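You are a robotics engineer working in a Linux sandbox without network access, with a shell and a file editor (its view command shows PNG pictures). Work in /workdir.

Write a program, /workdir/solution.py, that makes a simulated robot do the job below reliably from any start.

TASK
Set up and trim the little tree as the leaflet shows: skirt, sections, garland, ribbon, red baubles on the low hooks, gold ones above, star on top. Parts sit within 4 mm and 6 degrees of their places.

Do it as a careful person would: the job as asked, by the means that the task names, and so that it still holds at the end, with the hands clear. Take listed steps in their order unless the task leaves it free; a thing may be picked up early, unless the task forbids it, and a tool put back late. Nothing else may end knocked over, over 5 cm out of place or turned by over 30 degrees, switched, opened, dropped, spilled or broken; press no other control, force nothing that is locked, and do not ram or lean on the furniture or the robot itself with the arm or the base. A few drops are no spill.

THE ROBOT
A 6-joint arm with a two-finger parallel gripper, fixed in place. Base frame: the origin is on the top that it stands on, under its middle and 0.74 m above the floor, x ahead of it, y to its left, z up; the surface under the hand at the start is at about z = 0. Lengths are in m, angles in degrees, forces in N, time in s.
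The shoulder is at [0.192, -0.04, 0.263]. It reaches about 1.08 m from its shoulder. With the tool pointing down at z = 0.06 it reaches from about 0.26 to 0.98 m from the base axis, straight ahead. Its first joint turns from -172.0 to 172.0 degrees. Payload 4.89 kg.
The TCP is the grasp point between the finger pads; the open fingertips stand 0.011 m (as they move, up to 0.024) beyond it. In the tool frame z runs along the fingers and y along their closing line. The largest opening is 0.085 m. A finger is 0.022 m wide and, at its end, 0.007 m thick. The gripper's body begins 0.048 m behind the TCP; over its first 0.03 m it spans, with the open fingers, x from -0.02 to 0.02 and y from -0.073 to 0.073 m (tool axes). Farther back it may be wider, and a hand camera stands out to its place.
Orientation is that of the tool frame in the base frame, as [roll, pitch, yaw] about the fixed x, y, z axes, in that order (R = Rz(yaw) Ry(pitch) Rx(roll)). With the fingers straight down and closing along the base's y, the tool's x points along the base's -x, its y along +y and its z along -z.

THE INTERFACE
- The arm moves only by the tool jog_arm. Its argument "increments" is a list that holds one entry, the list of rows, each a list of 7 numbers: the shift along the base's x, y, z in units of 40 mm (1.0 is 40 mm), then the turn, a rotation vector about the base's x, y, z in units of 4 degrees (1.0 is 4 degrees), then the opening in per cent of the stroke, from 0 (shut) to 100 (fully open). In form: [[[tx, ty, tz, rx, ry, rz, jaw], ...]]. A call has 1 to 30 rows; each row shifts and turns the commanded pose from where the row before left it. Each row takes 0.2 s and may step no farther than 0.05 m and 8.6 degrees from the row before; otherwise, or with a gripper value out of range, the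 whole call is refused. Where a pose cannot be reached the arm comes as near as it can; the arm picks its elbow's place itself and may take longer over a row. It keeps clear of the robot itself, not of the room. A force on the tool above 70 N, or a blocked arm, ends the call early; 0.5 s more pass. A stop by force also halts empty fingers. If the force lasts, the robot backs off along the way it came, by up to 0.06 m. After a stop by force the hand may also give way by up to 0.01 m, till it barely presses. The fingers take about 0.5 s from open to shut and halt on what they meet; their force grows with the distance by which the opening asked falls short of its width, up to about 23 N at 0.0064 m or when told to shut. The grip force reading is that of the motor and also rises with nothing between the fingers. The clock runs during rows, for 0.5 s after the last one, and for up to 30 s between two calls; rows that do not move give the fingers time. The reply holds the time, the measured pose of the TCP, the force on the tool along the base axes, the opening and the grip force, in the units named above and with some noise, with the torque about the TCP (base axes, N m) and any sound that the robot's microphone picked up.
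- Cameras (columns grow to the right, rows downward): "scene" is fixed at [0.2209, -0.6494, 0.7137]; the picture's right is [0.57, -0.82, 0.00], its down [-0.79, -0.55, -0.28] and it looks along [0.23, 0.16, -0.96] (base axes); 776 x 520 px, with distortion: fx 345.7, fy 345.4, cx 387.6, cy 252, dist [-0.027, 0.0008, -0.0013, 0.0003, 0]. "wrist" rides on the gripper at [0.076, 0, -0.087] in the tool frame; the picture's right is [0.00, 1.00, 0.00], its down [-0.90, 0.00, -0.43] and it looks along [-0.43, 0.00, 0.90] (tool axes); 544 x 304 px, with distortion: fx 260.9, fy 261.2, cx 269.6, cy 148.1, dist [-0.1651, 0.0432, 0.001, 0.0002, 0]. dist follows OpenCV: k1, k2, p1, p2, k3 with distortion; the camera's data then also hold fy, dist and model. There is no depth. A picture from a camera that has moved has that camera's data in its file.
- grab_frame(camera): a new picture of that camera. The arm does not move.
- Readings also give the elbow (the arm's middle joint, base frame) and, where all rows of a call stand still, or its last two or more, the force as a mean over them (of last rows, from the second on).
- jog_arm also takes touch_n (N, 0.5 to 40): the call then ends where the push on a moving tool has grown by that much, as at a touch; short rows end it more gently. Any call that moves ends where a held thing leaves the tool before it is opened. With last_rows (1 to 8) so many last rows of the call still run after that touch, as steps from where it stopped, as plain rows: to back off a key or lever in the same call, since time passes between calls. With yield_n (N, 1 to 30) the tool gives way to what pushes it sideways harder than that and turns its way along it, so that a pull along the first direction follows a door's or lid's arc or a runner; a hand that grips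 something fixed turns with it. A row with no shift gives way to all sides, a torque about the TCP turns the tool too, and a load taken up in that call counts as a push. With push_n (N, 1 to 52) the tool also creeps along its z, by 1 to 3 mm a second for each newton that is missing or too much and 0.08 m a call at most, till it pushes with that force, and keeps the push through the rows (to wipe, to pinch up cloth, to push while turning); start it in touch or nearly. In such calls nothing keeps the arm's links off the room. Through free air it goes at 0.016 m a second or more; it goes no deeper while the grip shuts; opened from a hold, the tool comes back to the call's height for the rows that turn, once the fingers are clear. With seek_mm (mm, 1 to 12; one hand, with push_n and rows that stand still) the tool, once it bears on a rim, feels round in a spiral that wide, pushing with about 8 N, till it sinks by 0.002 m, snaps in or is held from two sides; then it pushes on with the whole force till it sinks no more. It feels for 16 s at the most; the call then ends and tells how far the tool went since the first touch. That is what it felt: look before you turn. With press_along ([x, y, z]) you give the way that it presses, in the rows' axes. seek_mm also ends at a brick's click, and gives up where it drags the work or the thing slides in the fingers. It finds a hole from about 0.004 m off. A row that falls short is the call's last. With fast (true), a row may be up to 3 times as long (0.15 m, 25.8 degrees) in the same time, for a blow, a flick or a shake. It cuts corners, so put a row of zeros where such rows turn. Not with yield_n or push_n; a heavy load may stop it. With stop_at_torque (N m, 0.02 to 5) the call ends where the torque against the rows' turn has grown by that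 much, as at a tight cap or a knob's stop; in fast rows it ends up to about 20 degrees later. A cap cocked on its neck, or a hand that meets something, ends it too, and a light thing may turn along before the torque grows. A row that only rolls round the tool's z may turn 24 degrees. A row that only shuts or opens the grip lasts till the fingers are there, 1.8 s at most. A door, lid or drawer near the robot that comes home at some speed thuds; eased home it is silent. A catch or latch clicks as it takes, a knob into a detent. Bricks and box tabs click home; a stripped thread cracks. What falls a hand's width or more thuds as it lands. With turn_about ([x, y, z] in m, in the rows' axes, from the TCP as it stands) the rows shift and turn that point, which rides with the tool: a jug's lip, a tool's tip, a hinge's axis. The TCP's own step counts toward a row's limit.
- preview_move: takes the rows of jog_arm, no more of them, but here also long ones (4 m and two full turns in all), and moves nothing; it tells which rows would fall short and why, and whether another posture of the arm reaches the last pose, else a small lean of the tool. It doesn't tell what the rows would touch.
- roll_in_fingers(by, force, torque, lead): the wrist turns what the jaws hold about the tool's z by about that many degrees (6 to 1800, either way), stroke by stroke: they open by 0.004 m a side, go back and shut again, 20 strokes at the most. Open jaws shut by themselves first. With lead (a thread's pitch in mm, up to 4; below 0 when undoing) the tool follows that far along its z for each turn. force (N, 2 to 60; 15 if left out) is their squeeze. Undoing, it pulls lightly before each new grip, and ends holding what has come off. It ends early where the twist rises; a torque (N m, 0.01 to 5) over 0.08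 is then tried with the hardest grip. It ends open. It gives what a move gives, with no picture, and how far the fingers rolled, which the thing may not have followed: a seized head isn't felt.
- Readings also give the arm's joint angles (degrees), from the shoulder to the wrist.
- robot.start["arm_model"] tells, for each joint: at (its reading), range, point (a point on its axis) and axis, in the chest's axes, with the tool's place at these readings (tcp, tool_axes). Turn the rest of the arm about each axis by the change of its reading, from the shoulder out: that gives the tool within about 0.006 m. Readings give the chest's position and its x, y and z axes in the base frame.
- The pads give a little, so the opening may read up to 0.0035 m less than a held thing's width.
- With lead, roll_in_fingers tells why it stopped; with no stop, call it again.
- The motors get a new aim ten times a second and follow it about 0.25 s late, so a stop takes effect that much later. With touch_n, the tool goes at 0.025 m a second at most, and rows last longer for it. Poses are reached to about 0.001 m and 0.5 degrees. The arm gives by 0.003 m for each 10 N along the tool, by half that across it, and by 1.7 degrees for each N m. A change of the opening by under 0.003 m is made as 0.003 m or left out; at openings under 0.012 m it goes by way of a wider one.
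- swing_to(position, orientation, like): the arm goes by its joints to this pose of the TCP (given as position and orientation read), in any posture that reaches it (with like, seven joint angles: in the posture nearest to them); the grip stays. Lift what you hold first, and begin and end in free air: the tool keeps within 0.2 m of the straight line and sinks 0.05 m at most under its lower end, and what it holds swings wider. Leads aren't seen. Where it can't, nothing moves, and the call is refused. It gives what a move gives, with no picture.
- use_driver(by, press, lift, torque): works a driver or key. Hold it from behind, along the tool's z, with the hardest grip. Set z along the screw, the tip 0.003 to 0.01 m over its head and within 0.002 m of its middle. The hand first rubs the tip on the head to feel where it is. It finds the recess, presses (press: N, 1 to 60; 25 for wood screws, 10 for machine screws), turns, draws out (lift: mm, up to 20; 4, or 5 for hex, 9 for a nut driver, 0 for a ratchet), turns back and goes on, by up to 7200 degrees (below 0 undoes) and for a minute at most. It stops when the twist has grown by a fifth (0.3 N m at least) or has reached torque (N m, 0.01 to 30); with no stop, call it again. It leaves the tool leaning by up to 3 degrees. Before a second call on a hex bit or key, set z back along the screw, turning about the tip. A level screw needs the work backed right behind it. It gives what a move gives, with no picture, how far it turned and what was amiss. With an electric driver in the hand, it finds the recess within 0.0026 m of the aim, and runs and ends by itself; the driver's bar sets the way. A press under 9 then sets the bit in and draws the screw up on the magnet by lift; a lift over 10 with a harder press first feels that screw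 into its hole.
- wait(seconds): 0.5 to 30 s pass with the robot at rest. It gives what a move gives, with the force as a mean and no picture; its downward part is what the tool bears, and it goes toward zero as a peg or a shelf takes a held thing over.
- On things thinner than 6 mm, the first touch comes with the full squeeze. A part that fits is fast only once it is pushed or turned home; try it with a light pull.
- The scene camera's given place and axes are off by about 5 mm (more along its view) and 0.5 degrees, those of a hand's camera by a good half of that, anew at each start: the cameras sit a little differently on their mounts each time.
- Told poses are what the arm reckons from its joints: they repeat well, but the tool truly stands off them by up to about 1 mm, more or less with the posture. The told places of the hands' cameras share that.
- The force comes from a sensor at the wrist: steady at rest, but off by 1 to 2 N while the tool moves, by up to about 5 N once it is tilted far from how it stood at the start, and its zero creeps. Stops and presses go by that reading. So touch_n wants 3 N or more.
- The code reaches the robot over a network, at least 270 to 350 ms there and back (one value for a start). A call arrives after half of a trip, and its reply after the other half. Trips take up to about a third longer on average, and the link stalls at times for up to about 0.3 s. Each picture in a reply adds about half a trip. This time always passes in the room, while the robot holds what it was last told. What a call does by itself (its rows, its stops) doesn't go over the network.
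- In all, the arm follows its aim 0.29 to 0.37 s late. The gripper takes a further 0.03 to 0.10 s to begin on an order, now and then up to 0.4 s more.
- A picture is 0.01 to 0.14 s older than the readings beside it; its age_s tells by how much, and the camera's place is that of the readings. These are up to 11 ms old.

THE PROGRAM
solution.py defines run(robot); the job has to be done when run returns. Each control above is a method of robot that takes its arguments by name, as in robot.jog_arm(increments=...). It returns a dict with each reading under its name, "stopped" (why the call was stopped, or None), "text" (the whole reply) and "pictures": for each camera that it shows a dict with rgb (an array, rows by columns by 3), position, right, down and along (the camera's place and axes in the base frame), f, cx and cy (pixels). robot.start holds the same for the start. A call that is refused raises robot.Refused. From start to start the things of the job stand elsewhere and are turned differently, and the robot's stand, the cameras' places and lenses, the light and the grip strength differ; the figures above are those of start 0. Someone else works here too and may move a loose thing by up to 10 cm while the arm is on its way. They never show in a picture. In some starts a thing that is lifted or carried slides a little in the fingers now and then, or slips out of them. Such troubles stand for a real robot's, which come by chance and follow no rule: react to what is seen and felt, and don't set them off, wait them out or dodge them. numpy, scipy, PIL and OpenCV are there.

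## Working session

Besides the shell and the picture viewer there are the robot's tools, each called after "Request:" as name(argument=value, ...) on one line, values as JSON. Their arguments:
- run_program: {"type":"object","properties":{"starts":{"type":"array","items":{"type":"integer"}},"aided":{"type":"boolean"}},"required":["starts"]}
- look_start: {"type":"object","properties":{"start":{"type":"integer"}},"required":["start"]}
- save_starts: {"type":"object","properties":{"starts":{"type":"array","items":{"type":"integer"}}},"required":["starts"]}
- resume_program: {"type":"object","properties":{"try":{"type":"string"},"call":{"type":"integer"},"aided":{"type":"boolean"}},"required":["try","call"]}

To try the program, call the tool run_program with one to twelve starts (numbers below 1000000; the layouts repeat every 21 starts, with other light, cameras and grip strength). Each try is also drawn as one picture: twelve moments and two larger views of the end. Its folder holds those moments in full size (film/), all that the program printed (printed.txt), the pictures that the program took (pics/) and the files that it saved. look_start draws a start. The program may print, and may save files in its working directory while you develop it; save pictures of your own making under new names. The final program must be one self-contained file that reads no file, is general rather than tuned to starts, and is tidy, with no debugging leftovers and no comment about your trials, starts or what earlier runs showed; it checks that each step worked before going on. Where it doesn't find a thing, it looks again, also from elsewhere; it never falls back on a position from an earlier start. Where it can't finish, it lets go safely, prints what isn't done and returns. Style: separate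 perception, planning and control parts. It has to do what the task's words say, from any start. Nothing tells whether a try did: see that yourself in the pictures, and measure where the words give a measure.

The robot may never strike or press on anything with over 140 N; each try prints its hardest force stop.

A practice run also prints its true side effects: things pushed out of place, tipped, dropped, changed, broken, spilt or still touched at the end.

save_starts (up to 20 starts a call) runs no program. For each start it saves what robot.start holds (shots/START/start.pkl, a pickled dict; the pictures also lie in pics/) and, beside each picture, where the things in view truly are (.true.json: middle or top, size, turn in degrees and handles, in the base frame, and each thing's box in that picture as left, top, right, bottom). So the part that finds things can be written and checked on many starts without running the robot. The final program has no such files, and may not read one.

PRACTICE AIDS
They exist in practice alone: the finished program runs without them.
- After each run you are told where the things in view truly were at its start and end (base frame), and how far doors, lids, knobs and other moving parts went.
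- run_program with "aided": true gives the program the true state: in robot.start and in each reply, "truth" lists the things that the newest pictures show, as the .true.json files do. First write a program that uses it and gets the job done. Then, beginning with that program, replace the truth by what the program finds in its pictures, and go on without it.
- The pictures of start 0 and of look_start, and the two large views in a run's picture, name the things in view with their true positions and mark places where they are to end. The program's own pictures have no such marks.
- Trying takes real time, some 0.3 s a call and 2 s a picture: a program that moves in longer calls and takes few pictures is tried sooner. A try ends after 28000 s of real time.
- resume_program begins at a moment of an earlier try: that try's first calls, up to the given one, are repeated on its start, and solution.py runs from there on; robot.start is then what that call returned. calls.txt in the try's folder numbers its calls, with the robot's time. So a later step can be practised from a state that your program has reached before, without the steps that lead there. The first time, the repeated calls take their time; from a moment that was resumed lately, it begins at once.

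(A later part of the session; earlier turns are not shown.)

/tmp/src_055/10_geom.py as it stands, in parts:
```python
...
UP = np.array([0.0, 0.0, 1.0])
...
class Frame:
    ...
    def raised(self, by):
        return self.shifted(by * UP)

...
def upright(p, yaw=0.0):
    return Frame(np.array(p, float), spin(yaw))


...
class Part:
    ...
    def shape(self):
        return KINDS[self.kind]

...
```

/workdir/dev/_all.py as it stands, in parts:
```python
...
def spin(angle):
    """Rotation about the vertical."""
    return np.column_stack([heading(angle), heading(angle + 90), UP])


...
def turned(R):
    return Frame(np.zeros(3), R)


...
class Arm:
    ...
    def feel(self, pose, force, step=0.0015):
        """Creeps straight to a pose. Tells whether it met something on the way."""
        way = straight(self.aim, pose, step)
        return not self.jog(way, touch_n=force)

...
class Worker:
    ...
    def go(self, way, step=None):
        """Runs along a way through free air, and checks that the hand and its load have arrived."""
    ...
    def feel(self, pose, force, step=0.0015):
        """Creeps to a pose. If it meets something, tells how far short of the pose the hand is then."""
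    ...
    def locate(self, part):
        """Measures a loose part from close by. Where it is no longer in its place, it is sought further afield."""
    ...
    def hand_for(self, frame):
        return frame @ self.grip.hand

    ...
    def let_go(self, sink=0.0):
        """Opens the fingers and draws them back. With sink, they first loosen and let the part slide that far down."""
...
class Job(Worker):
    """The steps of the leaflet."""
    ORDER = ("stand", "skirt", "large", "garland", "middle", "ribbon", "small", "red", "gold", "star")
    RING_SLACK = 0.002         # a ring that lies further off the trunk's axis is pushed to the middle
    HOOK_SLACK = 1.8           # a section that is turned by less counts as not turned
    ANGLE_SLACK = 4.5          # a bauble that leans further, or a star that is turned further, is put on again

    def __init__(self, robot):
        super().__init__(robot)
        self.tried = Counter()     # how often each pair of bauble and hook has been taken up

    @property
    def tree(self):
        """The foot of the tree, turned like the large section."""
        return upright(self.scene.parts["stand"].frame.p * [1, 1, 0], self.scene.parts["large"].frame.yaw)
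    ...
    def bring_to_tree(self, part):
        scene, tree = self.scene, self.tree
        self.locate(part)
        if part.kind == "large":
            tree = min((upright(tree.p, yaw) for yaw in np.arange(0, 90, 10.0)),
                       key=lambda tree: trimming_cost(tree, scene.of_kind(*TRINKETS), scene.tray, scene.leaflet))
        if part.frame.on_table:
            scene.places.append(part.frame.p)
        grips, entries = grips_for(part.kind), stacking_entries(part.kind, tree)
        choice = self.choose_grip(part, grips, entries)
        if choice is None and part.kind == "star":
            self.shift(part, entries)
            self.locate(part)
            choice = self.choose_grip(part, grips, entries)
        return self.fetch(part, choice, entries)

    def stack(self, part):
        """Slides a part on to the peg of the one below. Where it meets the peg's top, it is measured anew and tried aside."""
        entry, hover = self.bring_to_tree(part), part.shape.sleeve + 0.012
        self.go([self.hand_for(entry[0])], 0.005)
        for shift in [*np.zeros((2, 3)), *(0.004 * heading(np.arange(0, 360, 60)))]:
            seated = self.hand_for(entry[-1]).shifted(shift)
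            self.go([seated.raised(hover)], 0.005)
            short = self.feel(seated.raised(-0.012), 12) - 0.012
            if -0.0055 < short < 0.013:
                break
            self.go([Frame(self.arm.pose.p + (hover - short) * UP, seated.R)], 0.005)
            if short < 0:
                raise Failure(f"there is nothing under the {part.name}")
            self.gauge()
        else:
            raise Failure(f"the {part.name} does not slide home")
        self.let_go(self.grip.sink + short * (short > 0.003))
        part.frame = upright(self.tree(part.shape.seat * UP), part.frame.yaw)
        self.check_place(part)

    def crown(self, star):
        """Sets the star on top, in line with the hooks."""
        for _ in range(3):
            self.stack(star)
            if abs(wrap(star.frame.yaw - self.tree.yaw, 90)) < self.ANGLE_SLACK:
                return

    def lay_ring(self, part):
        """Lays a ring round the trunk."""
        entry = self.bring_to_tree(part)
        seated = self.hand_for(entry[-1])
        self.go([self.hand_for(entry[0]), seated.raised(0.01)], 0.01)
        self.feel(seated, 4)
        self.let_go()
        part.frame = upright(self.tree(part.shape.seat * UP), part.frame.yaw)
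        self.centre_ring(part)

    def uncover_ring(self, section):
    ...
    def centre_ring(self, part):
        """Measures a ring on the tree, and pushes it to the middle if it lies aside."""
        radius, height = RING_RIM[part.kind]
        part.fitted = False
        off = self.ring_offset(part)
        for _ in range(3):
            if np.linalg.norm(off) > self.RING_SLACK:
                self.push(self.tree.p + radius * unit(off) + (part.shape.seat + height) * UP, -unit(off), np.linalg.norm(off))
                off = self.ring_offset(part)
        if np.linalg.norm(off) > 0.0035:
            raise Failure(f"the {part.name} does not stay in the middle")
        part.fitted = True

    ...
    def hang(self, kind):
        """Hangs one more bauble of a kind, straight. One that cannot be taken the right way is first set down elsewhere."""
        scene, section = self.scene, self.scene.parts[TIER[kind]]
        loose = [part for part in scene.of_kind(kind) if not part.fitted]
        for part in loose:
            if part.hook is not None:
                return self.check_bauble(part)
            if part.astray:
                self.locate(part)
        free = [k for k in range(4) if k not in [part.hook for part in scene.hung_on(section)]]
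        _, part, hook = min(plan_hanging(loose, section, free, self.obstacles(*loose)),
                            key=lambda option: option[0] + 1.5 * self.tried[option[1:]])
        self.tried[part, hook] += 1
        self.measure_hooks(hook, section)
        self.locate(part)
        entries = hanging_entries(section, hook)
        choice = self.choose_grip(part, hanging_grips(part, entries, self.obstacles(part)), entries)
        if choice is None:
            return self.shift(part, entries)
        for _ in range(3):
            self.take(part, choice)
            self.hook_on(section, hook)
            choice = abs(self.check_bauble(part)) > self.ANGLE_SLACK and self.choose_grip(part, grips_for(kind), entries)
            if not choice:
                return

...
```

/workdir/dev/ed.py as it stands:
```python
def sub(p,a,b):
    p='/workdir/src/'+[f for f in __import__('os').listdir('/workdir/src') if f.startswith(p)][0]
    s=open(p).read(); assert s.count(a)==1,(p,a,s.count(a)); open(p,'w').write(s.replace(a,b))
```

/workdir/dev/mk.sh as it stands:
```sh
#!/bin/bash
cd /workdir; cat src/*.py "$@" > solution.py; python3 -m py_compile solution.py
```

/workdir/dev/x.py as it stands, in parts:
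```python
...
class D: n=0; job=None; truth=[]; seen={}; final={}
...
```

```bash
cd /workdir && cat > /tmp/e2.py <<'EOF'
exec(open('/workdir/dev/ed.py').read())
sub('55','''    ANGLE_SLACK = 4.5          # a bauble that leans further, or a star that is turned further, is put on again
''','''    STAR_SLACK = 3.8           # a star that is turned further is put on again
    LEAN_SLACK = 4.5           # and so is a bauble that leans further
    RING_LIMIT = 0.0035        # a ring that stays further off is laid again
''')
sub('55','''self.tree.yaw, 90)) < self.ANGLE_SLACK''','''self.tree.yaw, 90)) < self.STAR_SLACK''')
sub('55','''> self.ANGLE_SLACK and''','''> self.LEAN_SLACK and''')
sub('55','''    RING_SLACK = 0.002         # a ring that lies further off the trunk's axis is pushed to the middle
''','''    RING_SLACK = 0.002         # a ring that lies further off the trunk's axis is pushed to the middle
    RING_LIMIT = 0.0035        # and if it stays further off than this, it is laid again
''')
sub('55','''    RING_LIMIT = 0.0035        # a ring that stays further off is laid again
''','')
sub('55','''np.linalg.norm(off) > 0.0035:''','''np.linalg.norm(off) > self.RING_LIMIT:''')
sub('55','''        scene, tree = self.scene, self.tree
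        self.locate(part)
        if part.kind == "large":''','''        """Takes a part that has been located and brings it over the tree. Returns its way down from there."""
        scene, tree = self.scene, self.tree
        if part.kind == "large":''')
sub('55','''        entry, hover = self.bring_to_tree(part), part.shape.sleeve + 0.012
''','''        self.locate(part)
        entry, hover = self.bring_to_tree(part), part.shape.sleeve + 0.012
''')
sub('55','''        """Lays a ring round the trunk."""
        entry = self.bring_to_tree(part)
        seated = self.hand_for(entry[-1])
        self.go([self.hand_for(entry[0]), seated.raised(0.01)], 0.01)
        self.feel(seated, 4)
        self.let_go()
        part.frame = upright(self.tree(part.shape.seat * UP), part.frame.yaw)
        self.centre_ring(part)
''','''        """Lays a ring round the trunk, unless it lies there already."""
        self.locate(part)
        seat = self.tree(part.shape.seat * UP)
        if np.linalg.norm(part.frame.p - seat) > self.RING_LIMIT:
            entry = self.bring_to_tree(part)
            seated = self.hand_for(entry[-1])
            self.go([self.hand_for(entry[0]), seated.raised(0.01)], 0.01)
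            self.feel(seated, 4)
            self.let_go()
        part.frame = upright(seat, part.frame.yaw)
        self.centre_ring(part)
''')
EOF
python3 /tmp/e2.py; dev/mk.sh; cat src/10_geom.py; cat dev/x.py /tmp/pv.py
```

```text
# ======================================================================================
# Geometry
# ======================================================================================

UP = np.array([0.0, 0.0, 1.0])


def heading(angle):
    """Level unit vector(s) at this angle from the x axis."""
    a = np.radians(angle)
    return np.stack([np.cos(a), np.sin(a), np.zeros_like(a)], -1)


def bearing(v):
    return float(np.degrees(np.arctan2(v[1], v[0])))


def wrap(angle, period=360.0):
    return (angle + period / 2) % period - period / 2


def unit(v):
    return v / np.linalg.norm(v, axis=-1, keepdims=True)


def spin(angle):
    """Rotation about the vertical."""
    return np.column_stack([heading(angle), heading(angle + 90), UP])


def turn(vector):
    """Rotation given as a vector in degrees."""
    return Rotation.from_rotvec(vector, degrees=True).as_matrix()


@dataclass(frozen=True)
class Frame:
    """A rigid placement. A part's frame has its origin at its foot and z along its axis."""
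    p: np.ndarray
    R: np.ndarray = field(default_factory=lambda: np.eye(3))

    def __call__(self, points):
        return np.asarray(points, float) @ self.R.T + self.p

    def __matmul__(self, other):
        return Frame(self(other.p), self.R @ other.R)

    def inverse(self):
        return Frame(-self.R.T @ self.p, self.R.T)

    def shifted(self, by):
        return Frame(self.p + by, self.R)

    def raised(self, by):
        return self.shifted(by * UP)

    def backed(self, by):
        return self.shifted(-by * self.R[:, 2])

    @property
    def yaw(self):
        return bearing(self.R[:, 0])

    @property
    def tilt(self):
        return float(np.degrees(np.arccos(np.clip(self.R[2, 2], -1, 1))))

    @property
    def on_table(self):
        return self.tilt < 0.1 and abs(self.p[2]) < 2e-4


def upright(p, yaw=0.0):
    return Frame(np.array(p, float), spin(yaw))


def turned(R):
    return Frame(np.zeros(3), R)


def stacked(frames):
    return np.array([f.p for f in frames]), np.array([f.R for f in frames])


def all_round(count):
    """Directions spread evenly over the sphere."""
    k = np.arange(count)
    z = 1 - (2 * k + 1) / count
    return np.sqrt(1 - z * z)[:, None] * heading(137.5 * k) + z[:, None] * UP


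def hand_turns(yaw, lean, roll):
    return Rotation.from_euler("ZYX", np.stack([yaw, lean, roll + 180.0], -1), degrees=True).as_matrix()


def hand_pose(p, yaw, lean=0.0, roll=0.0):
    """The hand with its camera towards yaw. It leans to the camera's side if lean > 0; roll is about its x."""
    return Frame(np.array(p, float), hand_turns(yaw, lean, roll))


def hand_angles(pose):
    """Yaw, lean and roll as hand_pose takes them."""
    lean = float(np.degrees(np.arcsin(np.clip(-pose.R[2, 0], -1, 1))))
    rest = hand_pose(pose.p, pose.yaw, lean).R.T @ pose.R
    return pose.yaw, lean, float(np.degrees(np.arctan2(rest[2, 1], rest[1, 1])))


# --- The robot ---

SHOULDER = np.array([0.06, 0.0, 0.263])          # on the first joint's axis
UPPER_ARM, FOREARM, WRIST_OFFSET, WRIST_LINK, TOOL_LENGTH = 0.425, 0.392, 0.134, 0.1, 0.242
JOINT_LOW = np.array([-150.0, -94.0, 10.0, -64.0, 18.0, -177.0])
JOINT_HIGH = np.array([64.0, 109.0, 160.0, 269.0, 150.0, 177.0])
MAST = np.array([-0.0875, -0.1667])
PLATE = upright([0.013, -0.04, 0.0845]), np.array([0.1395, 0.177, 0.0185])       # that the arm stands on: middle and half size
COLUMN = np.array([[*SHOULDER[:2], z, 0.075] for z in (0.12, 0.17, 0.22, 0.28)])
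STROKE, EMPTY_GAP = 0.085, 0.0008
CAMERA_AT = np.array([0.076, 0.0, -0.087])       # in the tool frame
CAMERA_LOOKS = np.array([-0.43, 0.0, 0.903])
CAMERA_SLANT = 25.5
WORK_LOW, WORK_HIGH = np.array([-0.1, -1.15]), np.array([0.7, 0.25])     # the part of the table top that is searched


def fingertip(gap):
    """How far the fingertips stand beyond the TCP at this opening."""
    return float(np.sqrt(0.057 ** 2 - (gap / 2 - 0.0052) ** 2) - 0.0327)


def finger_blocks(gap):
    """The corners, in the tool frame, of blocks that cover what the wrist camera sees of the fingers."""
    g, tip = gap / 2, fingertip(gap)
    pad = [(x, g + y, tip - z) for x in (-0.011, 0.011) for y, z in ((0, 0), (0.007, 0), (0, 0.038), (0.014, 0.038), (0.013, 0.012))]
    knuckle = [(x, g + y, tip - z) for x in (-0.019, 0.019) for y, z in ((0.001, 0.038), (0.013, 0.036), (0.001, 0.052), (0.013, 0.052))]
    knuckle += [(x, y, -0.062) for x in (-0.019, 0.019) for y in (0.007, 0.02)]
    lever = [(x, y, z) for x in (-0.014, 0.014) for y, z in ((g + 0.007, tip - 0.037), (g + 0.029, tip - 0.041), (0.07, -0.066 - 0.25 * g), (g + 0.007, -0.07))]
    return [np.array(block) * [1, side, 1] for block in (pad, knuckle, lever) for side in (-1, 1)]


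# --- The kit ---

@dataclass(frozen=True)
class Kind:
    """outline: strokes (r0, z0, r1, z1, half thickness) revolved about the part's axis."""
    outline: tuple
    seat: float = 0.0          # height of its foot on the finished tree
    sleeve: float = 0.0        # how far it slides on to the part below
    middle: float = 0.0        # height of its middle
    period: float = 0.0        # the turn about its axis after which it looks the same; 0 if round
    hook: float = 0.0          # radius of the hooks' notches

    @property
    def radius(self):
        return max(max(r0, r1) + thick for r0, _, r1, _, thick in self.outline)


KINDS = {
    "stand": Kind(((0.048, 0.004, 0.015, 0.018, 0.004), (0, 0.02, 0, 0.06, 0.0095), (0, 0.06, 0, 0.088, 0.0063))),
    "skirt": Kind(((0.082, 0.002, 0.018, 0.024, 0.003), (0.014, 0.026, 0.014, 0.041, 0.003)), 0.001, 0.07, 0.012),
    "large": Kind(((0.012, 0.045, 0.104, 0.008, 0.007), (0, 0.005, 0, 0.064, 0.0097),
                   (0, 0.06, 0, 0.092, 0.0063)), 0.0705, 0.025, 0.02, 90.0, 0.120),
    "garland": Kind(((0.064, 0.005, 0.064, 0.005, 0.005),), 0.104, 0.0, 0.005),
    "middle": Kind(((0.012, 0.039, 0.079, 0.008, 0.007), (0, 0.005, 0, 0.058, 0.0097),
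                    (0, 0.06, 0, 0.086, 0.0063)), 0.1447, 0.025, 0.02, 90.0, 0.095),
    "ribbon": Kind(((0.050, 0.001, 0.044, 0.017, 0.0015),), 0.174, 0.0, 0.009),
    "small": Kind(((0.008, 0.05, 0.052, 0.008, 0.007), (0, 0.005, 0, 0.099, 0.005)), 0.2125, 0.025, 0.02, 360 / 13),
    "red": Kind(((0, 0.014, 0, 0.014, 0.014),), middle=0.014, period=180.0),
    "gold": Kind(((0, 0.014, 0, 0.014, 0.014),), middle=0.014, period=180.0),
    "star": Kind(((0, 0.009, 0, 0.02, 0.009), (0, 0.03, 0, 0.06, 0.006)), 0.294, 0.022, 0.048, 180.0),
}
SECTIONS, RINGS, BAUBLES = ("large", "middle", "small"), ("garland", "ribbon"), ("red", "gold")
TRINKETS = BAUBLES + ("star",)
TIER = {"red": "large", "gold": "middle"}
RING_UNDER = {"middle": "garland", "small": "ribbon"}
HOOK_NOTCH_Z, HOOK_TIP_OUT, HOOK_TIP_Z = 0.0042, 0.014, 0.0145
BALL_RADIUS, LOOP_Z, LOOP_RADIUS = 0.014, 0.044, 0.011
BAUBLE_LYING = Frame(BALL_RADIUS * UP, turn([104, 0, 0])) @ Frame(-BALL_RADIUS * UP)
SMALL_TIPPED = Frame(0.031 * UP, turn([0, -120, 0])) @ Frame(-0.0495 * UP)
RIBBON_SLOPE = 22.0
RIBBON_INVERTED = Frame(0.018 * UP, turn([180, 0, 0]))
RIBBON_ON_EDGE = Frame(0.053 * UP, turn([0, 82, 0])) @ Frame(-0.009 * UP)
RING_RIM = {"garland": (0.069, 0.003), "ribbon": (0.0489, 0.007)}      # radius and height at which a fingertip can push it
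STAR_FACE = Frame(0.048 * UP, turn([0, -90, 0]) @ turn([90, 0, 0]))        # at its centre, with x along the top point
STAR_FACET = np.array([0.030 * heading(0.0), 0.0143 * heading(36.0), 0.007 * UP])      # tip, inner corner and bulge, in that frame
SLEEVE_RADIUS, SLEEVE_LENGTH = 0.0088, 0.022
STAR_LYING = Frame(np.array([0.0, 0.0, 0.009]), turn([94, 0, 0]))
TRAY_HALF = np.array([0.12, 0.048, 0.005])
POCKETS = [np.array([x, y, 0.006]) for y in (-0.023, 0.023) for x in (-0.092, -0.046, 0.0, 0.046)]      # red, then gold
TRAY_STAR = np.array([0.096, 0.0, 0.010])
LEAFLET_WIDTH, LEAFLET_HEIGHT, LEAFLET_LEAN = 0.42, 0.31, 30.0


@dataclass(eq=False)
class Part:
    name: str
    kind: str
    frame: Frame = None        # None while it is not known where it is
    seat: Frame = None         # its place in the tray's frame, while it is there
    hook: int = None           # the hook that it hangs on
    fitted: bool = False
    astray: bool = False       # it may be some way off its frame, and lie in any way

    @property
    def shape(self):
        return KINDS[self.kind]

    @property
    def middle(self):
        return self.frame(self.shape.middle * UP)

    @property
    def tipped(self):
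        return self.kind in SECTIONS and self.frame.tilt > 60


def hook_notch(section, k):
    """The notch of a section's hook, and the level direction in which the hook points."""
    return section.frame(section.shape.hook * heading(90 * k) + HOOK_NOTCH_Z * UP), heading(section.frame.yaw + 90 * k)


def hung_frame(section, k):
    """A bauble on a hook, with its y pointing inwards."""
    notch, out = hook_notch(section, k)
    return upright(notch - (LOOP_Z + 0.0085) * UP, bearing(out) + 90)


def free_pockets(baubles):
    return [pocket for pocket in POCKETS if not any(np.allclose(part.seat.p, pocket) for part in baubles)]


@cache
def part_extras(kind):
    """Spheres round those features of a part that are not round about its axis."""
    shape = KINDS[kind]
    if shape.hook:
        wire = ((-0.008, 0.007), (0, HOOK_NOTCH_Z), (HOOK_TIP_OUT / 2, 0.0094), (HOOK_TIP_OUT, HOOK_TIP_Z))
        return [(*((shape.hook + out) * heading(a) + z * UP), 0.003) for a in (0, 90, 180, 270) for out, z in wire]
    if kind in BAUBLES:
        wire = [(LOOP_RADIUS * np.cos(a), 0, LOOP_Z + LOOP_RADIUS * np.sin(a), 0.002) for a in np.arange(8) * np.pi / 4]
        return wire + [(0, 0, LOOP_Z, 0.005)]
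    if kind == "star":
        return [(*STAR_FACE(r * heading(a)), thick) for a in range(0, 360, 72) for r, thick in ((0.028, 0.002), (0.017, 0.005))]
    return []


@cache
def part_spheres(kind):
    """Spheres in a part's own frame that cover it."""
    spheres = []
    for (r0, z0, r1, z1, thick), t in product(KINDS[kind].outline, (0.0, 0.5, 1.0)):
        r, z = r0 + t * (r1 - r0), z0 + t * (z1 - z0)
        spheres += [(*(r * heading(a) + z * UP), thick) for a in np.linspace(0, 360, 1 + int(r * 200), False)]
    return np.array(spheres + part_extras(kind))


class Relief:
    """The height of whatever is uppermost on the table."""
    CELL = 0.003

    def __init__(self, parts, tray):
        axes = [np.arange(low, high, self.CELL) for low, high in zip(WORK_LOW, WORK_HIGH)]
        points = np.stack(np.meshgrid(*axes, 0.0, indexing="ij"), -1)[:, :, 0]
        self.top = np.zeros(points.shape[:2])
        if tray is not None:
            self.top[np.all(np.abs(tray.inverse()(points)) < TRAY_HALF, -1)] = 2 * TRAY_HALF[2]
        for part in parts:
            r = np.linalg.norm((points - part.frame.p)[..., :2], axis=-1)
            for r0, z0, r1, z1, thick in part.shape.outline:
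                t = np.clip((r - r0) / (r1 - r0), 0, 1) if r1 != r0 else 1.0
                height = (part.frame.p[2] + z0 + t * (z1 - z0) + thick) * (np.abs(r - r0 - t * (r1 - r0)) < thick + 0.002)
                self.top = np.maximum(self.top, height)

    def __call__(self, points):
        cells = np.clip(np.round((points[..., :2] - WORK_LOW) / self.CELL).astype(int), 0, np.subtract(self.top.shape, 1))
        return self.top[cells[..., 0], cells[..., 1]]

# ---- dev instrumentation ----
import pickle, sys, time, traceback
_log=open('log.txt','w')
def log(*a): _log.write(' '.join(map(str,a))+'\n'); _log.flush()
_print=print
def print(*a): log('PRINT',*a); _print(*a)
np.set_printoptions(precision=4,suppress=True,linewidth=220)
ZC={'large':0.0465,'middle':0.0435,'small':0.0495,'garland':0.005,'red':0.028,'gold':0.028,'skirt':0.022,'ribbon':0.009,'star':0.039,'stand':0.047}
class D: n=0; job=None; truth=[]; seen={}; final={}
def _err(kind,frame):
    if kind in ('fallen star','distant star'): kind='star'
    if kind in ('fallen ball','distant ball','loop') and D.truth:
        c=frame(0.028*UP); t=min([t for t in D.truth if 'mini' in t['name']] or D.truth,key=lambda t:np.linalg.norm(t['centre']-c))
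        return 'err %.0f %.0f %.0f tilt %.0f/%.0f'%(*(1000*(c-t['centre'])),frame.tilt,t['tilt'])
    if kind not in ZC or not D.truth: return ''
    c=frame(ZC[kind]*UP); T=sorted([t for t in D.truth if kind in t['name'].split()],key=lambda t:np.linalg.norm(t['centre']-c))
    if not T: return 'unseen'
    t=T[0]; return 'err %.0f %.0f %.0f y%.0f tilt %.0f/%.0f'%(*(1000*(c-t['centre'])),wrap(frame.yaw-t['yaw'],KINDS[kind].period or 1e-9),frame.tilt,t['tilt'])
def _picture(self):
    r=self.robot.grab_frame(camera='wrist'); d=dict(r['pictures']['wrist']); l=self.reading; j=D.job
    st=[f.name for f in traceback.extract_stack() if f.name not in ('_picture','look','look_at','look_from','look_round','close_up','<listcomp>','<genexpr>','<lambda>','wrapped')][-2:]
    D.truth=r.get('truth') or []
    d.update(truth=D.truth,tcp=l['position'],ori=l['orientation'],gap=l['finger_gap'],held=(j.grip.held.p,j.grip.held.R) if j.carried else None,carried=j.carried and j.carried.name,
        mount=(j.camera.mount.p,j.camera.mount.R),white=j.camera.white,tray=j.scene.tray and (j.scene.tray.p,j.scene.tray.R),
        parts={n:(p.kind,p.frame and p.frame.p,p.frame and p.frame.R,p.fitted) for n,p in j.scene.parts.items()})
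    D.n+=1; tag=f'p{D.n:03d}_{D.cur}_'+'_'.join(st); pickle.dump(d,open(tag+'.pkl','wb')); log('  #',tag,'t',l['t'],'hand',np.round(self.pose.p,3),np.round(hand_angles(self.pose)))
    for t in D.truth:
        if 'bauble' in t['name']: continue
        o=D.seen.get(t['name']); c=np.array([*t['centre'],t['yaw']]); D.seen[t['name']]=c
        if o is not None and (np.linalg.norm((o-c)[:3])>0.0025 or abs(wrap((o-c)[3]))>2.5) and D.cur not in t['name']: log('   !! MOVED',tag,t['name'],np.round((c-o)*[1e3,1e3,1e3,1]),t.get('tilt'))
    for t in D.truth:
        if 'bauble' in t['name'] and t['centre'][2]>0.045 and D.cur in ('star','final'): D.final[(t['name'],round(t['centre'][0],2),round(t['centre'][1],2))]=t['tilt']
    return r['pictures']['wrist']
Arm.picture=_picture; D.cur='survey'
def _wrap(owner,name,after=None,before=None):
    f=owner[name] if isinstance(owner,dict) else getattr(owner,name)
    def wrapped(*a,**k):
        if before: before(*a,**k)
        r=f(*a,**k)
        if after: after(r,*a,**k)
        return r
    if isinstance(owner,dict): owner[name]=wrapped
    else: setattr(owner,name,wrapped)
G=globals()
def _conv(r,fix,kind):
    if fix is None: log('     fix',kind,'None'); return
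    key=(id(fix),fix.hits)
    if D.__dict__.get('last')==key: return
    D.last=key; inhand=D.job.carried is not None and D.job.carried.kind==kind
    f=D.job.arm.pose@fix.frame if inhand else fix.frame
    ch=''
    if inhand: d=D.job.grip.hand@fix.frame; ch='change %s %s'%(np.round(1000*d.p,1),np.round(Rotation.from_matrix(d.R).as_rotvec(degrees=True),1))
    log('     fix',kind,'OK' if r else '!!NO','%.2f/%.0f'%(fix.share,fix.sought),np.round(f.p,4),'yaw %.1f tilt %.1f'%(f.yaw,f.tilt),_err(kind,f),ch)
_wrap(G,'convincing',_conv)
_wrap(G,'calibrate',lambda r,s:log('mount',D.job.camera.mount.p,Rotation.from_matrix(D.job.camera.mount.R).as_rotvec(degrees=True),'share %.2f'%r,_err('stand',s[0][0].frame)))
_wrap(G,'find_leaflet',lambda r,v:log('leaflet',r and (r.p,r.yaw)))
_wrap(G,'measure_hanging',lambda r,v,k,h:log('     hung %.2f'%r.share,np.round(1000*(h.inverse()@r.frame)([0,0,0.014])-[0,0,14],1),'lat %.1f'%np.degrees((h.inverse()@r.frame).R[0,2]),_err(k,r.frame)))
def _cur(name): D.cur=name.split()[0]; log('==',name,'t',D.job.arm.reading['t'],'cpu %.0f'%time.process_time())
_wrap(Job,'fit',before=lambda s,k:_cur(k)); _wrap(Job,'stand_back',before=lambda s:_cur('final')); _wrap(Job,'shift',before=lambda s,p,e:log('NOTE shift',p.name))
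_wrap(Job,'ring_offset',lambda r,s,p:log('   ring off',np.round(1000*r,1)))
_wrap(Worker,'push',before=lambda s,p,d,l:log('NOTE push',D.cur,'%.1f'%(1000*l)))
_wrap(Worker,'check_hold',before=lambda s:s.carried and s.arm.gap<EMPTY_GAP and log('NOTE slip at',s.arm.pose.p,'from',s.origin.p))
_wrap(Worker,'choose_grip',lambda r,s,p,*a:log('   grip',p.name,'None') if r is None else log('   grip',p.name,np.round(hand_angles(r[0].hand)),'world',np.round(hand_angles(p.frame@r[0].hand))))
def _jog(r,s,poses,**o):
    l=s.reading
    if not r or o: log('     jog',o,'t',l['t'],l['position'],'left',np.round(1000*(poses[-1].p-s.pose.p),1),'F',l['wrist_force'],'gap',l['finger_gap'],str(l['stopped'])[:70])
_wrap(Arm,'jog',_jog)
_wrap(Arm,'can_follow',lambda r,s,p,*a: r or log('     !! preview refused',np.round(p[-1].p,3)))
_wrap(Job,'__init__',lambda r,s,robot:setattr(D,'job',s))
_run=run
def run(robot):
    try: _run(robot)
    except Exception: log(traceback.format_exc()); raise
    finally: log('FINAL bauble tilts',list(D.final.values())); log('END t',D.job.arm.reading['t'],'cpu %.0f'%time.process_time())
_wrap(G,'measure_lean',lambda r,v,k,h:log('NOTE lean' if abs(r)>3 else '     lean','%.1f'%r,_err(k,h)))
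_wrap(Arm,'grip',lambda r,s,o: o==0 and log('     shut to',s.gap))
def _cf(self, way, then=()):
    poses = [way[k] for k in np.unique(np.linspace(0, len(way) - 1, 30 - len(then)).round().astype(int))]
    try: t=self.robot.preview_move(increments=[self.rows(poses + list(then))])["text"]
    except self.robot.Refused as e: log('     !! preview REFUSED',e); return False
    if 'fall short' in t: log('     !! preview refused',len(way),len(then),t[:300].replace('\n',' '))
    return 'fall short' not in t
Arm.can_follow=_cf
```

```bash
cd /workdir && cat src/20_view.py src/26_leaflet.py; cat dev/fin.py dev/rs.py; ls runs | tail -30
```

```text
# ======================================================================================
# Perception
# ======================================================================================

DARK, LIGHT, RED, GOLD = range(4)        # the colour cues of a picture


@dataclass
class Camera:
    """What is known of the wrist camera beyond its data: how it sits on its mount, and its colour cast."""
    mount: Frame = Frame(np.zeros(3))
    white: np.ndarray = None


@dataclass(frozen=True)
class Outline:
    """Points of a thing, in its own frame, at which pictures show an edge or a wire."""
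    points: np.ndarray
    tangents: np.ndarray
    inward: np.ndarray     # towards the coloured side; zero where that is on the tangent's left
    blunt: np.ndarray      # sine of half the angle between the faces that meet there
    radius: np.ndarray     # of the rounded body about the point
    cue: np.ndarray
    wire: np.ndarray       # true where the body is seen as one thin line

    def __add__(self, other):
        return Outline(*map(np.concatenate, zip(vars(self).values(), vars(other).values())))

    def __getitem__(self, which):
        return Outline(*(column[which] for column in vars(self).values()))

    def moved(self, frame):
        return replace(self, points=frame(self.points), tangents=self.tangents @ frame.R.T, inward=self.inward @ frame.R.T)


def edge(points, tangents, cue, radius=0.0, inward=np.zeros(3), blunt=0.0, wire=False):
    points, tangents, inward = np.broadcast_arrays(np.asarray(points, float), unit(np.asarray(tangents, float)), inward)
    inward = unit(inward - np.sum(inward * tangents, 1, keepdims=True) * tangents) if inward.any() else inward
    return Outline(points, tangents, inward, *(np.full(len(points), v) for v in (blunt, radius, cue, wire)))


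def line(a, b, count, cue, **options):
    return edge(np.linspace(a, b, 2 * count + 1)[1::2], np.subtract(b, a), cue, **options)


def circle(r, z, count, cue, inward=(0.0, 0.0), **options):
    """A level circle; inward is given as radius and height."""
    around = np.linspace(0, 360, count, endpoint=False)
    return edge(r * heading(around) + z * UP, heading(around + 90), cue,
                inward=inward[0] * heading(around) + inward[1] * UP, **options)


def both_sides(outline):
    return outline + replace(outline, tangents=-outline.tangents)


def ball(centre, radius, count, cue):
    return edge([centre], all_round(count), cue, radius)


def around(outline, count):
    """An outline repeated evenly about the vertical."""
    return reduce(Outline.__add__, [outline.moved(turned(spin(360 * k / count))) for k in range(count)])


class View:
    """One picture of the wrist camera."""
    CONTRAST = 0.1         # of a cue across an edge that counts as seen

    def __init__(self, picture, hand, gap, camera):
        self.data, self.hand, self.gap, self.camera = picture, hand, gap, camera
        self.told = Frame(np.array(picture["position"], float),
                          np.column_stack([picture[axis] for axis in ("right", "down", "along")]))
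        self.rgb = cv2.GaussianBlur(picture["rgb"].astype(np.float32), (0, 0), 0.6)
        if camera.white is None:
            camera.white = self.table_colour()
        r, g, b = np.moveaxis(self.rgb / camera.white.astype(np.float32), 2, 0)
        light = 0.5 * np.log(r + 60)
        gold = 1.4 * (np.minimum(1.5 * g - 0.5 * r, 2.2 * r - 1.2 * g) - b - 3) / (g + b + 45)
        self.cues = np.stack([-light, light, (r - g) / (r + g + 30), np.maximum(gold, -0.05)])
        self.cues[:, self.finger_mask(gap)] = np.nan

    @property
    def eye(self):
        return self.told @ self.camera.mount

    def table_colour(self):
        """The hue of the pale, unclipped pixels, most of which show the table."""
        pixels = self.rgb.reshape(-1, 3)
        pale = pixels[(pixels.min(1) > 0.6 * pixels.max(1)) & (pixels.max(1) < 248) & (pixels.min(1) > 90)]
        return np.median(pale / pale.mean(1, keepdims=True), 0) if len(pale) > 500 else np.ones(3)

    def finger_mask(self, gap):
        mask = np.zeros(self.rgb.shape[:2], np.uint8)
        for corners in finger_blocks(gap):
            points = (self.eye.inverse() @ self.hand)(corners)
            cv2.fillConvexPoly(mask, cv2.convexHull(np.round(self.pixels(points)).astype(np.int32)), 1)
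        return cv2.dilate(mask, np.ones((3, 3), np.uint8)) > 0

    def without(self, parts):
        """The same view with the balls of these baubles blanked out."""
        mask = np.zeros(self.rgb.shape[:2], np.uint8)
        for part in parts:
            points = self.eye.inverse()(part.middle + (BALL_RADIUS + 0.002) * all_round(60))
            if points[:, 2].min() > 0.02:
                cv2.fillConvexPoly(mask, cv2.convexHull(np.round(self.pixels(points)).astype(np.int32)), 1)
        view = copy(self)
        view.cues = np.where(mask, np.nan, self.cues)
        return view

    def pixels(self, points):
        """Where points, given in the camera's frame, appear."""
        data = self.data
        k1, k2, p1, p2, k3 = data.get("dist", np.zeros(5))
        depth = np.maximum(points[..., 2], 1e-3)
        x, y = points[..., 0] / depth, points[..., 1] / depth
        r2 = np.minimum(x * x + y * y, 3.0)
        scale = 1 + r2 * (k1 + r2 * (k2 + r2 * k3))
        u = x * scale + 2 * p1 * x * y + p2 * (r2 + 2 * x * x)
        v = y * scale + 2 * p2 * x * y + p1 * (r2 + 2 * y * y)
        return np.stack([data["f"] * u + data["cx"], data.get("fy", data["f"]) * v + data["cy"]], -1)

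    def rays(self, pixels):
        """The directions, in the base frame, in which these pixels look."""
        points = np.column_stack([np.zeros((len(pixels), 2)), np.ones(len(pixels))])
        for _ in range(20):
            points[:, :2] += (pixels - self.pixels(points)) / self.data["f"]
        return unit(points) @ self.eye.R.T

    def sample(self, cue, pixels):
        """Cue values at these pixels; NaN outside the picture and on the fingers."""
        where = [np.broadcast_to(cue, pixels.shape[:-1]), pixels[..., 1], pixels[..., 0]]
        return ndimage.map_coordinates(self.cues, where, order=1, cval=np.nan)

    def contour(self, outline, p, R):
        """For placements in the camera's frame: the contour's points, their pixels, and the outward pixels per metre."""
        back = np.swapaxes(R, -1, -2)
        points = outline.points @ back + p[..., None, :]
        out = np.cross(outline.tangents @ back, points)
        out /= np.linalg.norm(out, axis=-1, keepdims=True) + 1e-12
        facing = np.sum(out * (outline.inward @ back), -1)
        out[facing > 0] *= -1
        points = points + out * np.where(outline.wire, 0, outline.radius)[:, None]
        pixels = self.pixels(points)
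        outward = (self.pixels(points + 1e-4 * out) - pixels) / 1e-4 + 1e-9
        pixels[np.abs(facing) < outline.blunt] = -1e4
        return points, pixels, outward

    def contrast(self, outline, pixels, outward, span, shifts):
        """How well the picture shows each point, compared across span pixels, at these shifts outwards."""
        normals = unit(outward)[..., None, :]
        centres = pixels[..., None, :] + shifts[:, None] * normals
        half_width = (np.linalg.norm(outward, axis=-1) * outline.radius * outline.wire)[..., None]
        across = (half_width + np.asarray(span)[..., None])[..., None] * normals
        inner, outer = (self.sample(outline.cue[:, None], centres + side * across) for side in (-1, 1))
        if not outline.wire.any():
            return inner - outer
        ridge = self.sample(outline.cue[:, None], centres) - np.maximum(inner, outer)
        return np.where(outline.wire[:, None], ridge / np.clip(half_width / 2.5, 0.3, 1), inner - outer)

    def scores(self, outline, p, R, slack):
        """For many placements that may be off by slack: the summed likeness of the points in view, and their number."""
        eye = self.eye
        _, pixels, outward = self.contour(outline, (p - eye.p) @ eye.R, eye.R.T @ R)
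        shifts = np.array([-1.2, 0.0, 1.2] if np.any(outline.wire & (outline.radius < 0.002)) else [0.0])
        contrast = self.contrast(outline, pixels, outward, 1.5 + slack * np.linalg.norm(outward, axis=-1), shifts).max(-1)
        return np.nansum(np.clip(contrast / (2 * self.CONTRAST), -0.5, 1), -1), np.isfinite(contrast).sum(-1)

    def edges(self, outline, frame, reach):
        """Seeks each point's edge across the contour of a thing placed in the camera's frame, within reach pixels."""
        points, pixels, outward = self.contour(outline, frame.p, frame.R)
        shifts = np.arange(-1.5 * reach - 1, 1.5 * reach + 1.1, 0.5)
        contrast = self.contrast(outline, pixels, outward, 1.5, shifts)
        in_view = np.isfinite(contrast[:, np.abs(shifts) <= 1.5]).all(1)
        before, peak, after = contrast[:, :-2], contrast[:, 1:-1], contrast[:, 2:]
        merit = np.where((peak > before) & (peak >= after), peak, 0) * np.exp(-0.5 * (shifts[1:-1] / reach) ** 2)
        best = np.arange(len(points)), merit.argmax(1)
        found = in_view & (merit[best] > 0)
        before, peak, after = before[best][found], peak[best][found], after[best][found]
        shift = shifts[1:-1][best[1]][found] + 0.25 * (after - before) / (2 * peak - before - after)
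        normals = unit(outward[found])
        return Edges(frame.inverse()(points[found]), pixels[found] + shift[:, None] * normals, normals,
                     np.tanh(np.maximum(peak / self.CONTRAST - 0.3, 0) / 1.5),
                     (np.eye(4)[outline.cue] * ~outline.wire[:, None])[found], int(in_view.sum()))


@dataclass(frozen=True)
class Edges:
    points: np.ndarray     # in the thing's frame
    pixels: np.ndarray     # where their edges were found
    normals: np.ndarray
    weights: np.ndarray
    bleeds: np.ndarray     # marks the cue whose bleeding across edges shifts them
    sought: int


def adjust(sightings, placements, doubt, reach, start=0.0):
    """Fits outlines to pictures.

    sightings are pairs of view and outline; placements(x) gives the frame of each in its camera.
    doubt tells how far each unknown may be from zero. Returns the unknowns, and for each sighting
    how many points were found in their places and how many were in view.
    """
    n, bleeding = len(doubt), 0.5
    x = np.append(start / doubt, np.zeros(4))

    def misses(x):
        return np.concatenate([np.sum((view.pixels(frame(e.points)) - e.pixels) * e.normals, 1) + e.bleeds @ x[n:] * bleeding
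                               for (view, _), frame, e in zip(sightings, placements(x[:n] * doubt), edges)])

    for reach in np.append(np.geomspace(max(reach, 1.5), 1.5, 4), 1.5):
        edges = [view.edges(outline, frame, reach) for (view, outline), frame in zip(sightings, placements(x[:n] * doubt))]
        miss, strength = misses(x), np.concatenate([e.weights for e in edges])
        slope = np.column_stack([(misses(x + 0.01 * axis) - miss) / 0.01 for axis in np.eye(len(x))])
        step = np.zeros(len(x))
        for scale in np.geomspace(reach, reach / 3, 5):
            weight = 2 * strength / (1 + ((miss + slope @ step) / scale) ** 2) ** 2
            normal = slope.T @ (weight[:, None] * slope) + np.eye(len(x))
            step = -np.linalg.solve(normal, slope.T @ (weight * miss) + x)
        x = x + step
    hits = np.split(strength * (np.abs(miss + slope @ step) < 1.2), np.cumsum([len(e.weights) for e in edges])[:-1])
    counts = np.array([(hit.sum(), e.sought) for hit, e in zip(hits, edges)])
    return x[:n] * doubt, counts


def nudge(x):
    """A small displacement: three shifts and three turns."""
    return Frame(np.array(x[:3], float), turn(x[3:]))


def matched_points(first, second):
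    """Points in space of the marks that two pictures both show."""
    sift, rays = cv2.SIFT_create(contrastThreshold=0.02), []
    features = [sift.detectAndCompute(view.data["rgb"][..., 1].copy(), np.isfinite(view.cues[0]).astype(np.uint8))
                for view in (first, second)]
    if min(len(spots) for spots, _ in features) < 2:
        return np.zeros((0, 3))
    pairs = [best for best, other in cv2.BFMatcher().knnMatch(features[0][1], features[1][1], k=2)
             if best.distance < 0.8 * other.distance]
    for view, (spots, _), which in zip((first, second), features, ("queryIdx", "trainIdx")):
        rays.append(view.rays(np.array([spots[getattr(pair, which)].pt for pair in pairs]).reshape(-1, 2)))
    base, normal = second.eye.p - first.eye.p, np.cross(*rays)
    squares = np.sum(normal ** 2, 1) + 1e-12
    along = np.sum(np.cross(base, rays[1]) * normal, 1) / squares
    sound = (np.abs(normal @ base) < 0.002 * np.sqrt(squares)) & (along > 0.1) & (squares > 0.01)
    return (first.eye.p + along[:, None] * rays[0])[sound]


def find_leaflet(views):
    """The middle of the leaflet's lower edge, with x the way that it faces; None if its print is not seen."""
    points = np.vstack([matched_points(a, b) for a, b in zip(views, views[1:])])
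    points = points[(points[:, 2] > 0.012) & (points[:, 2] < LEAFLET_HEIGHT)]
    best = []
    for yaw in np.arange(-180, 180, 1.0):
        feet = points @ heading(yaw) + points[:, 2] * np.tan(np.radians(LEAFLET_LEAN))
        together = np.abs(feet[:, None] - feet) < 0.004
        if len(feet) and together.sum(1).max() > len(best):
            best, facing = np.flatnonzero(together[together.sum(1).argmax()]), yaw
            foot = feet[best].mean()
    if len(best) < 25:
        return None
    ends = np.sort(points[best] @ heading(facing + 90))[[1, -2]]
    if np.ptp(ends) < 0.75 * LEAFLET_WIDTH:
        return None
    return upright(foot * heading(facing) + ends.mean() * heading(facing + 90), facing)
# end state from the last pictures' truth (aided runs)
import glob,pickle,sys,numpy as np
Z={'skirt':.023,'large':.117,'garland':.1095,'middle':.188,'ribbon':.184,'small':.262,'star':.333}
w=lambda a,p=90:(a+p/2)%p-p/2
for run in sorted(glob.glob(f'/workdir/runs/{sys.argv[1]}*')):
    fs=sorted(glob.glob(run+'/p*.pkl')); T={}; st=None; B={}
    for f in fs[:8]+fs[-16:]:
        for t in pickle.load(open(f,'rb'))['truth']:
            k=[k for k in list(Z)+['stand'] if k in t['name'].split()]
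            if k: T[k[0]]=t
            elif 'mini' in t['name'] and t['centre'][2]>.045: B[t['name'].split()[1],round(np.degrees(np.arctan2(*(np.array(t['centre'])-T['large']['centre'])[1::-1]))/90-T['large']['yaw']/90)%4]=t
    c=np.array(T['large']['centre']); y=T['large']['yaw']; out=[]
    for k,z in Z.items():
        d=1000*np.linalg.norm(np.array(T[k]['centre'])-[c[0],c[1],z]); out.append('%s %.0f/%d'%(k[:3],d,T[k].get('tilt',0))+('y%d'%w(T[k]['yaw']-y) if k in('middle','star') else ''))
    e=[(1000*np.linalg.norm(np.array(t['centre'])-[c[0]+r*np.cos(np.radians(y+90*h)),c[1]+r*np.sin(np.radians(y+90*h)),z]),t['tilt'],abs(w(t['yaw']-y))) for (k,h),t in B.items() for r,z in [(.1205,.051) if k=='red' else (.0955,.125)]]
    L=open(run+'/log.txt').read().split('\n')
    print(run.split('/')[-1][4:],' '.join(out),'| baubles',len(e),np.max(e,0).round() if e else '',L[-2][4:],'push',sum('NOTE push' in l for l in L),'shift',sum('NOTE shift' in l for l in L),'lean',sum('NOTE lean' in l for l in L))
"""usage: rs.py run picture-number : writes dev/state.py, prints the call to resume at"""
exec(open('/workdir/dev/pl.py').read())
import re
run,n=sys.argv[1],int(sys.argv[2])
f=glob.glob(f'/workdir/runs/{run}/p{n:03d}_*.pkl')[0]; d=pickle.load(open(f,'rb'))
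first=pickle.load(open(sorted(glob.glob(f'/workdir/runs/{run}/p*_skirt_*.pkl'))[0],'rb'))
leaf=[l for l in open(f'/workdir/runs/{run}/log.txt') if l.startswith('leaflet (')][0]
nums=[float(x) for x in re.findall(r'-?\d+\.\d*(?:e-?\d+)?',leaf)]
S=dict(parts={k:(v[1].tolist(),v[2].tolist(),bool(v[3])) for k,v in d['parts'].items()},tray=[a.tolist() for a in d['tray']],mount=[a.tolist() for a in d['mount']],white=d['white'].tolist(),leaflet=nums,
  places=[first['parts'][k][1].tolist() for k in ('skirt','large','garland','middle','ribbon','small') if d['parts'][k][3]])
open('/workdir/dev/state.py','w').write('STATE='+repr(S)+'''
def _restore(r,job,robot):
    S=STATE; sc=job.scene; F=lambda a:Frame(np.array(a[0]),np.array(a[1]))
    sc.tray=F(S['tray']); job.camera.mount=F(S['mount']); job.camera.white=np.array(S['white']); sc.leaflet=upright(S['leaflet'][:3],S['leaflet'][3]); sc.places=[np.array(p) for p in S['places']]
    for k,v in S['parts'].items():
        p=sc.parts[k]; p.frame=F(v); p.fitted=v[2]
        if p.seat is not None and np.linalg.norm((sc.tray@p.seat).p-p.frame.p)>0.004: p.seat=None
    for p in sc.of_kind(*BAUBLES):
        if p.fitted: p.hook=min(range(4),key=lambda k:np.linalg.norm(hung_frame(sc.parts[TIER[p.kind]],k).p-p.frame.p))
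_wrap(Job,'__init__',_restore)
''')
calls=[l.split() for l in open(f'/workdir/runs/{run}/calls.txt') if 'grab_frame' in l and l[0].isdigit()]
print(f.split('/')[-1],'resume at call',int(calls[n-1][0])-1,calls[n-1])
051_start144
051_start145
051_start146
052_start139
053_start0
054_start139
055_start147
055_start148
055_start149
055_start150
055_start151
055_start152
055_start153
055_start154
055_start155
055_start156
055_start160
056_start2110
056_start2111
056_start2112
056_start2114
056_start2115
056_start2116
056_start2117
056_start2118
056_start2119
056_start2120
056_start2121
056_start2125
057_start2121
```

```bash
cd /workdir && ls runs/056_start2120 | grep star | head -20; ls runs/055_start150 | grep star | head -20; cat dev/pl.py | head -40
```

```text
p090_star_align_hooks_measure_hooks.pkl
p091_star_check_baubles_check_bauble.pkl
p092_star_check_baubles_check_bauble.pkl
p093_star_check_baubles_check_bauble.pkl
p094_star_check_baubles_check_bauble.pkl
p095_star_check_baubles_check_bauble.pkl
p096_star_check_baubles_check_bauble.pkl
p097_star_check_baubles_check_bauble.pkl
p098_star_check_baubles_check_bauble.pkl
p099_star_locate_sight.pkl
p100_star_take_close_on.pkl
p101_star_take_gauge.pkl
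p102_star_bring_gauge.pkl
p103_star_stack_check_place.pkl
p099_star_align_hooks_measure_hooks.pkl
p100_star_check_baubles_check_bauble.pkl
p101_star_check_baubles_check_bauble.pkl
p102_star_check_baubles_check_bauble.pkl
p103_star_check_baubles_check_bauble.pkl
p104_star_check_baubles_check_bauble.pkl
p105_star_check_baubles_check_bauble.pkl
p106_star_check_baubles_check_bauble.pkl
p107_star_check_baubles_check_bauble.pkl
p108_star_locate_sight.pkl
p109_star_take_close_on.pkl
p110_star_take_gauge.pkl
p111_star_bring_gauge.pkl
p112_star_stack_check_place.pkl
exec(open('/workdir/dev/lib.py').read())
import sys,time
sys.path.insert(0,'/workdir/dev')
import sheet as _sh
RUNS=['011_start1','013_start0','013_start4','013_start13','013_start14']
def files(run,pat): return sorted(glob.glob(f'/workdir/runs/{run}/p*{pat}*.pkl'))
def mkview(f,cam):
    d=pickle.load(open(f,'rb'))
    hand=Frame(np.array(d['tcp']),Rotation.from_euler('xyz',d['ori'],degrees=True).as_matrix())
    v=View(d,hand,d['gap'],cam); v.name=f.split('/')[-1][:-4]; v.gap=d['gap']
    v.parts={n:Part(n,k,None if p is None else Frame(p,R),fitted=ft) for n,(k,p,R,ft) in d.get('parts',{}).items()}
    v.held=None if d.get('held') is None else Frame(*d['held'])
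    v.truth=d.get('truth') or []
    return v
def draw(v,items,scale=2,mask=False,gamma=0.8):
    im=(255*(v.data['rgb'][:,:,::-1]/255.)**gamma).astype(np.uint8)
    if mask: im[np.isnan(v.cues[0])]=im[np.isnan(v.cues[0])]//2+np.array([100,0,100],np.uint8)
    im=cv2.resize(im,None,fx=scale,fy=scale,interpolation=cv2.INTER_CUBIC)
    for o,f in items:
        g=v.eye.inverse()@f; _,px,_=v.contour(o,g.p,g.R)
        for u in px:
            if np.all(np.abs(u)<2000): cv2.circle(im,tuple(int(round(c*16)) for c in (u+0.5)*scale-0.5),14,(255,255,0),-1,cv2.LINE_AA,4)
    cv2.putText(im,v.name,(4,14),0,0.5,(255,0,255),1)
    return im
def show(ims,cols=3,out='/workdir/view/a.png'): _sh.sheet(ims,out,cols,1.0)
MOUNTS=pickle.load(open('/workdir/dev/mounts.pkl','rb'))
_cams={}
def camera(run):
    if run not in _cams:
        c=_cams[run]=Camera(nudge(MOUNTS[run][0])); mkview(files(run,'002')[0],c)
    return _cams[run]
def views(run,*pats): return [mkview(f,camera(run)) for p in pats for f in files(run,p)]
def rectify(v,frame,ex,ey,o,xr,yr,res=0.0004,gamma=0.7,grid=0.02,zf=None):
    xs=np.arange(xr[0],xr[1],res); ys=np.arange(yr[1],yr[0],-res)
    X=np.asarray(o)+xs[None,:,None]*np.asarray(ex)+ys[:,None,None]*np.asarray(ey)
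    if zf: X[...,2]=zf(np.hypot(X[...,0],X[...,1]))
    uv=v.pixels((v.eye.inverse()@frame)(X)).astype(np.float32)
    im=cv2.remap(v.data['rgb'][:,:,::-1].copy(),uv[...,0],uv[...,1],cv2.INTER_CUBIC)
    im=(255*(im/255.)**gamma).astype(np.uint8); ov=im.copy()
    for x in np.arange(np.ceil(xr[0]/grid)*grid,xr[1],grid):
```

```bash
cd /workdir && dev/mk.sh && python3 dev/rs.py 056_start2120 98 && cat > /tmp/tw.py <<'EOF'

_se=stacking_entries
def stacking_entries(kind,tree):
    if kind=='star' and not D.__dict__.get('twisted'):
        D.twisted=True; tree=tree@turned(spin(8))
    return _se(kind,tree)
EOF
dev/mk.sh dev/x.py dev/state.py /tmp/pv.py /tmp/tw.py
```

```text
p098_star_check_baubles_check_bauble.pkl resume at call 427 ['428', '988.4', 's', 'grab_frame']
```

Request:
resume_program(try="056_start2120", call=427, aided=true)

```text
start 2120: the program ran to its end; ended at 1157 s after 86 calls; force stops 0; side effects: none; picture: runs/058_start2120/film.png
truly, at the start (base frame, m): little tree stand middle [0.297, -0.515, 0.047], turned 98.0 degrees; mini red bauble middle [0.191, -0.35, 0.034], turned 75.0 degrees; mini red bauble middle [0.202, -0.306, 0.034], turned 75.0 degrees; large tree section middle [0.374, -0.911, 0.047], turned 95.0 degrees; mini red bauble middle [0.214, -0.261, 0.034], turned 75.0 degrees; mini red bauble middle [0.226, -0.217, 0.034], turned 75.0 degrees; small tree section middle [0.469, -0.061, 0.05], turned 91.0 degrees; mini gold bauble middle [0.146, -0.339, 0.034], turned 75.0 degrees; mini gold bauble middle [0.158, -0.294, 0.034], turned 75.0 degrees; wired bead garland middle [0.204, -0.664, 0.005], turned 88.0 degrees; mini gold bauble middle [0.17, -0.25, 0.034], turned 75.0 degrees; mini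 gold bauble middle [0.181, -0.205, 0.034], turned 75.0 degrees; middle tree section middle [0.425, -0.272, 0.044], turned 89.0 degrees; wired ribbon hoop middle [0.253, 0.001, 0.009], turned 81.0 degrees; star topper middle [0.216, -0.162, 0.049], turned 75.0 degrees; little tree skirt middle [0.435, -0.675, 0.022], turned 90.0 degrees
truly, at the end (base frame, m): mini red bauble middle [0.176, -0.515, 0.051], turned -89.0 degrees; large tree section middle [0.297, -0.515, 0.117], turned 90.0 degrees; mini red bauble middle [0.296, -0.394, 0.051], turned -180.0 degrees; mini red bauble middle [0.418, -0.514, 0.051], turned 90.0 degrees; small tree section middle [0.297, -0.515, 0.262], turned 99.0 degrees; mini gold bauble middle [0.201, -0.515, 0.125], turned -90.0 degrees; mini gold bauble middle [0.392, -0.514, 0.125], turned 90.0 degrees; wired bead garland middle [0.298, -0.515, 0.11], turned 178.0 degrees; mini gold bauble middle [0.296, -0.419, 0.125], turned -180.0 degrees; middle tree section middle [0.297, -0.515, 0.188], turned 90.0 degrees; wired ribbon hoop middle [0.296, -0.513, 0.184], turned 67.0 degrees; star topper middle [0.297, -0.515, 0.333], turned 0.0 degrees; little tree skirt middle [0.296, -0.514, 0.023], turned 96.0 degrees
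The tree is set up and trimmed.
```

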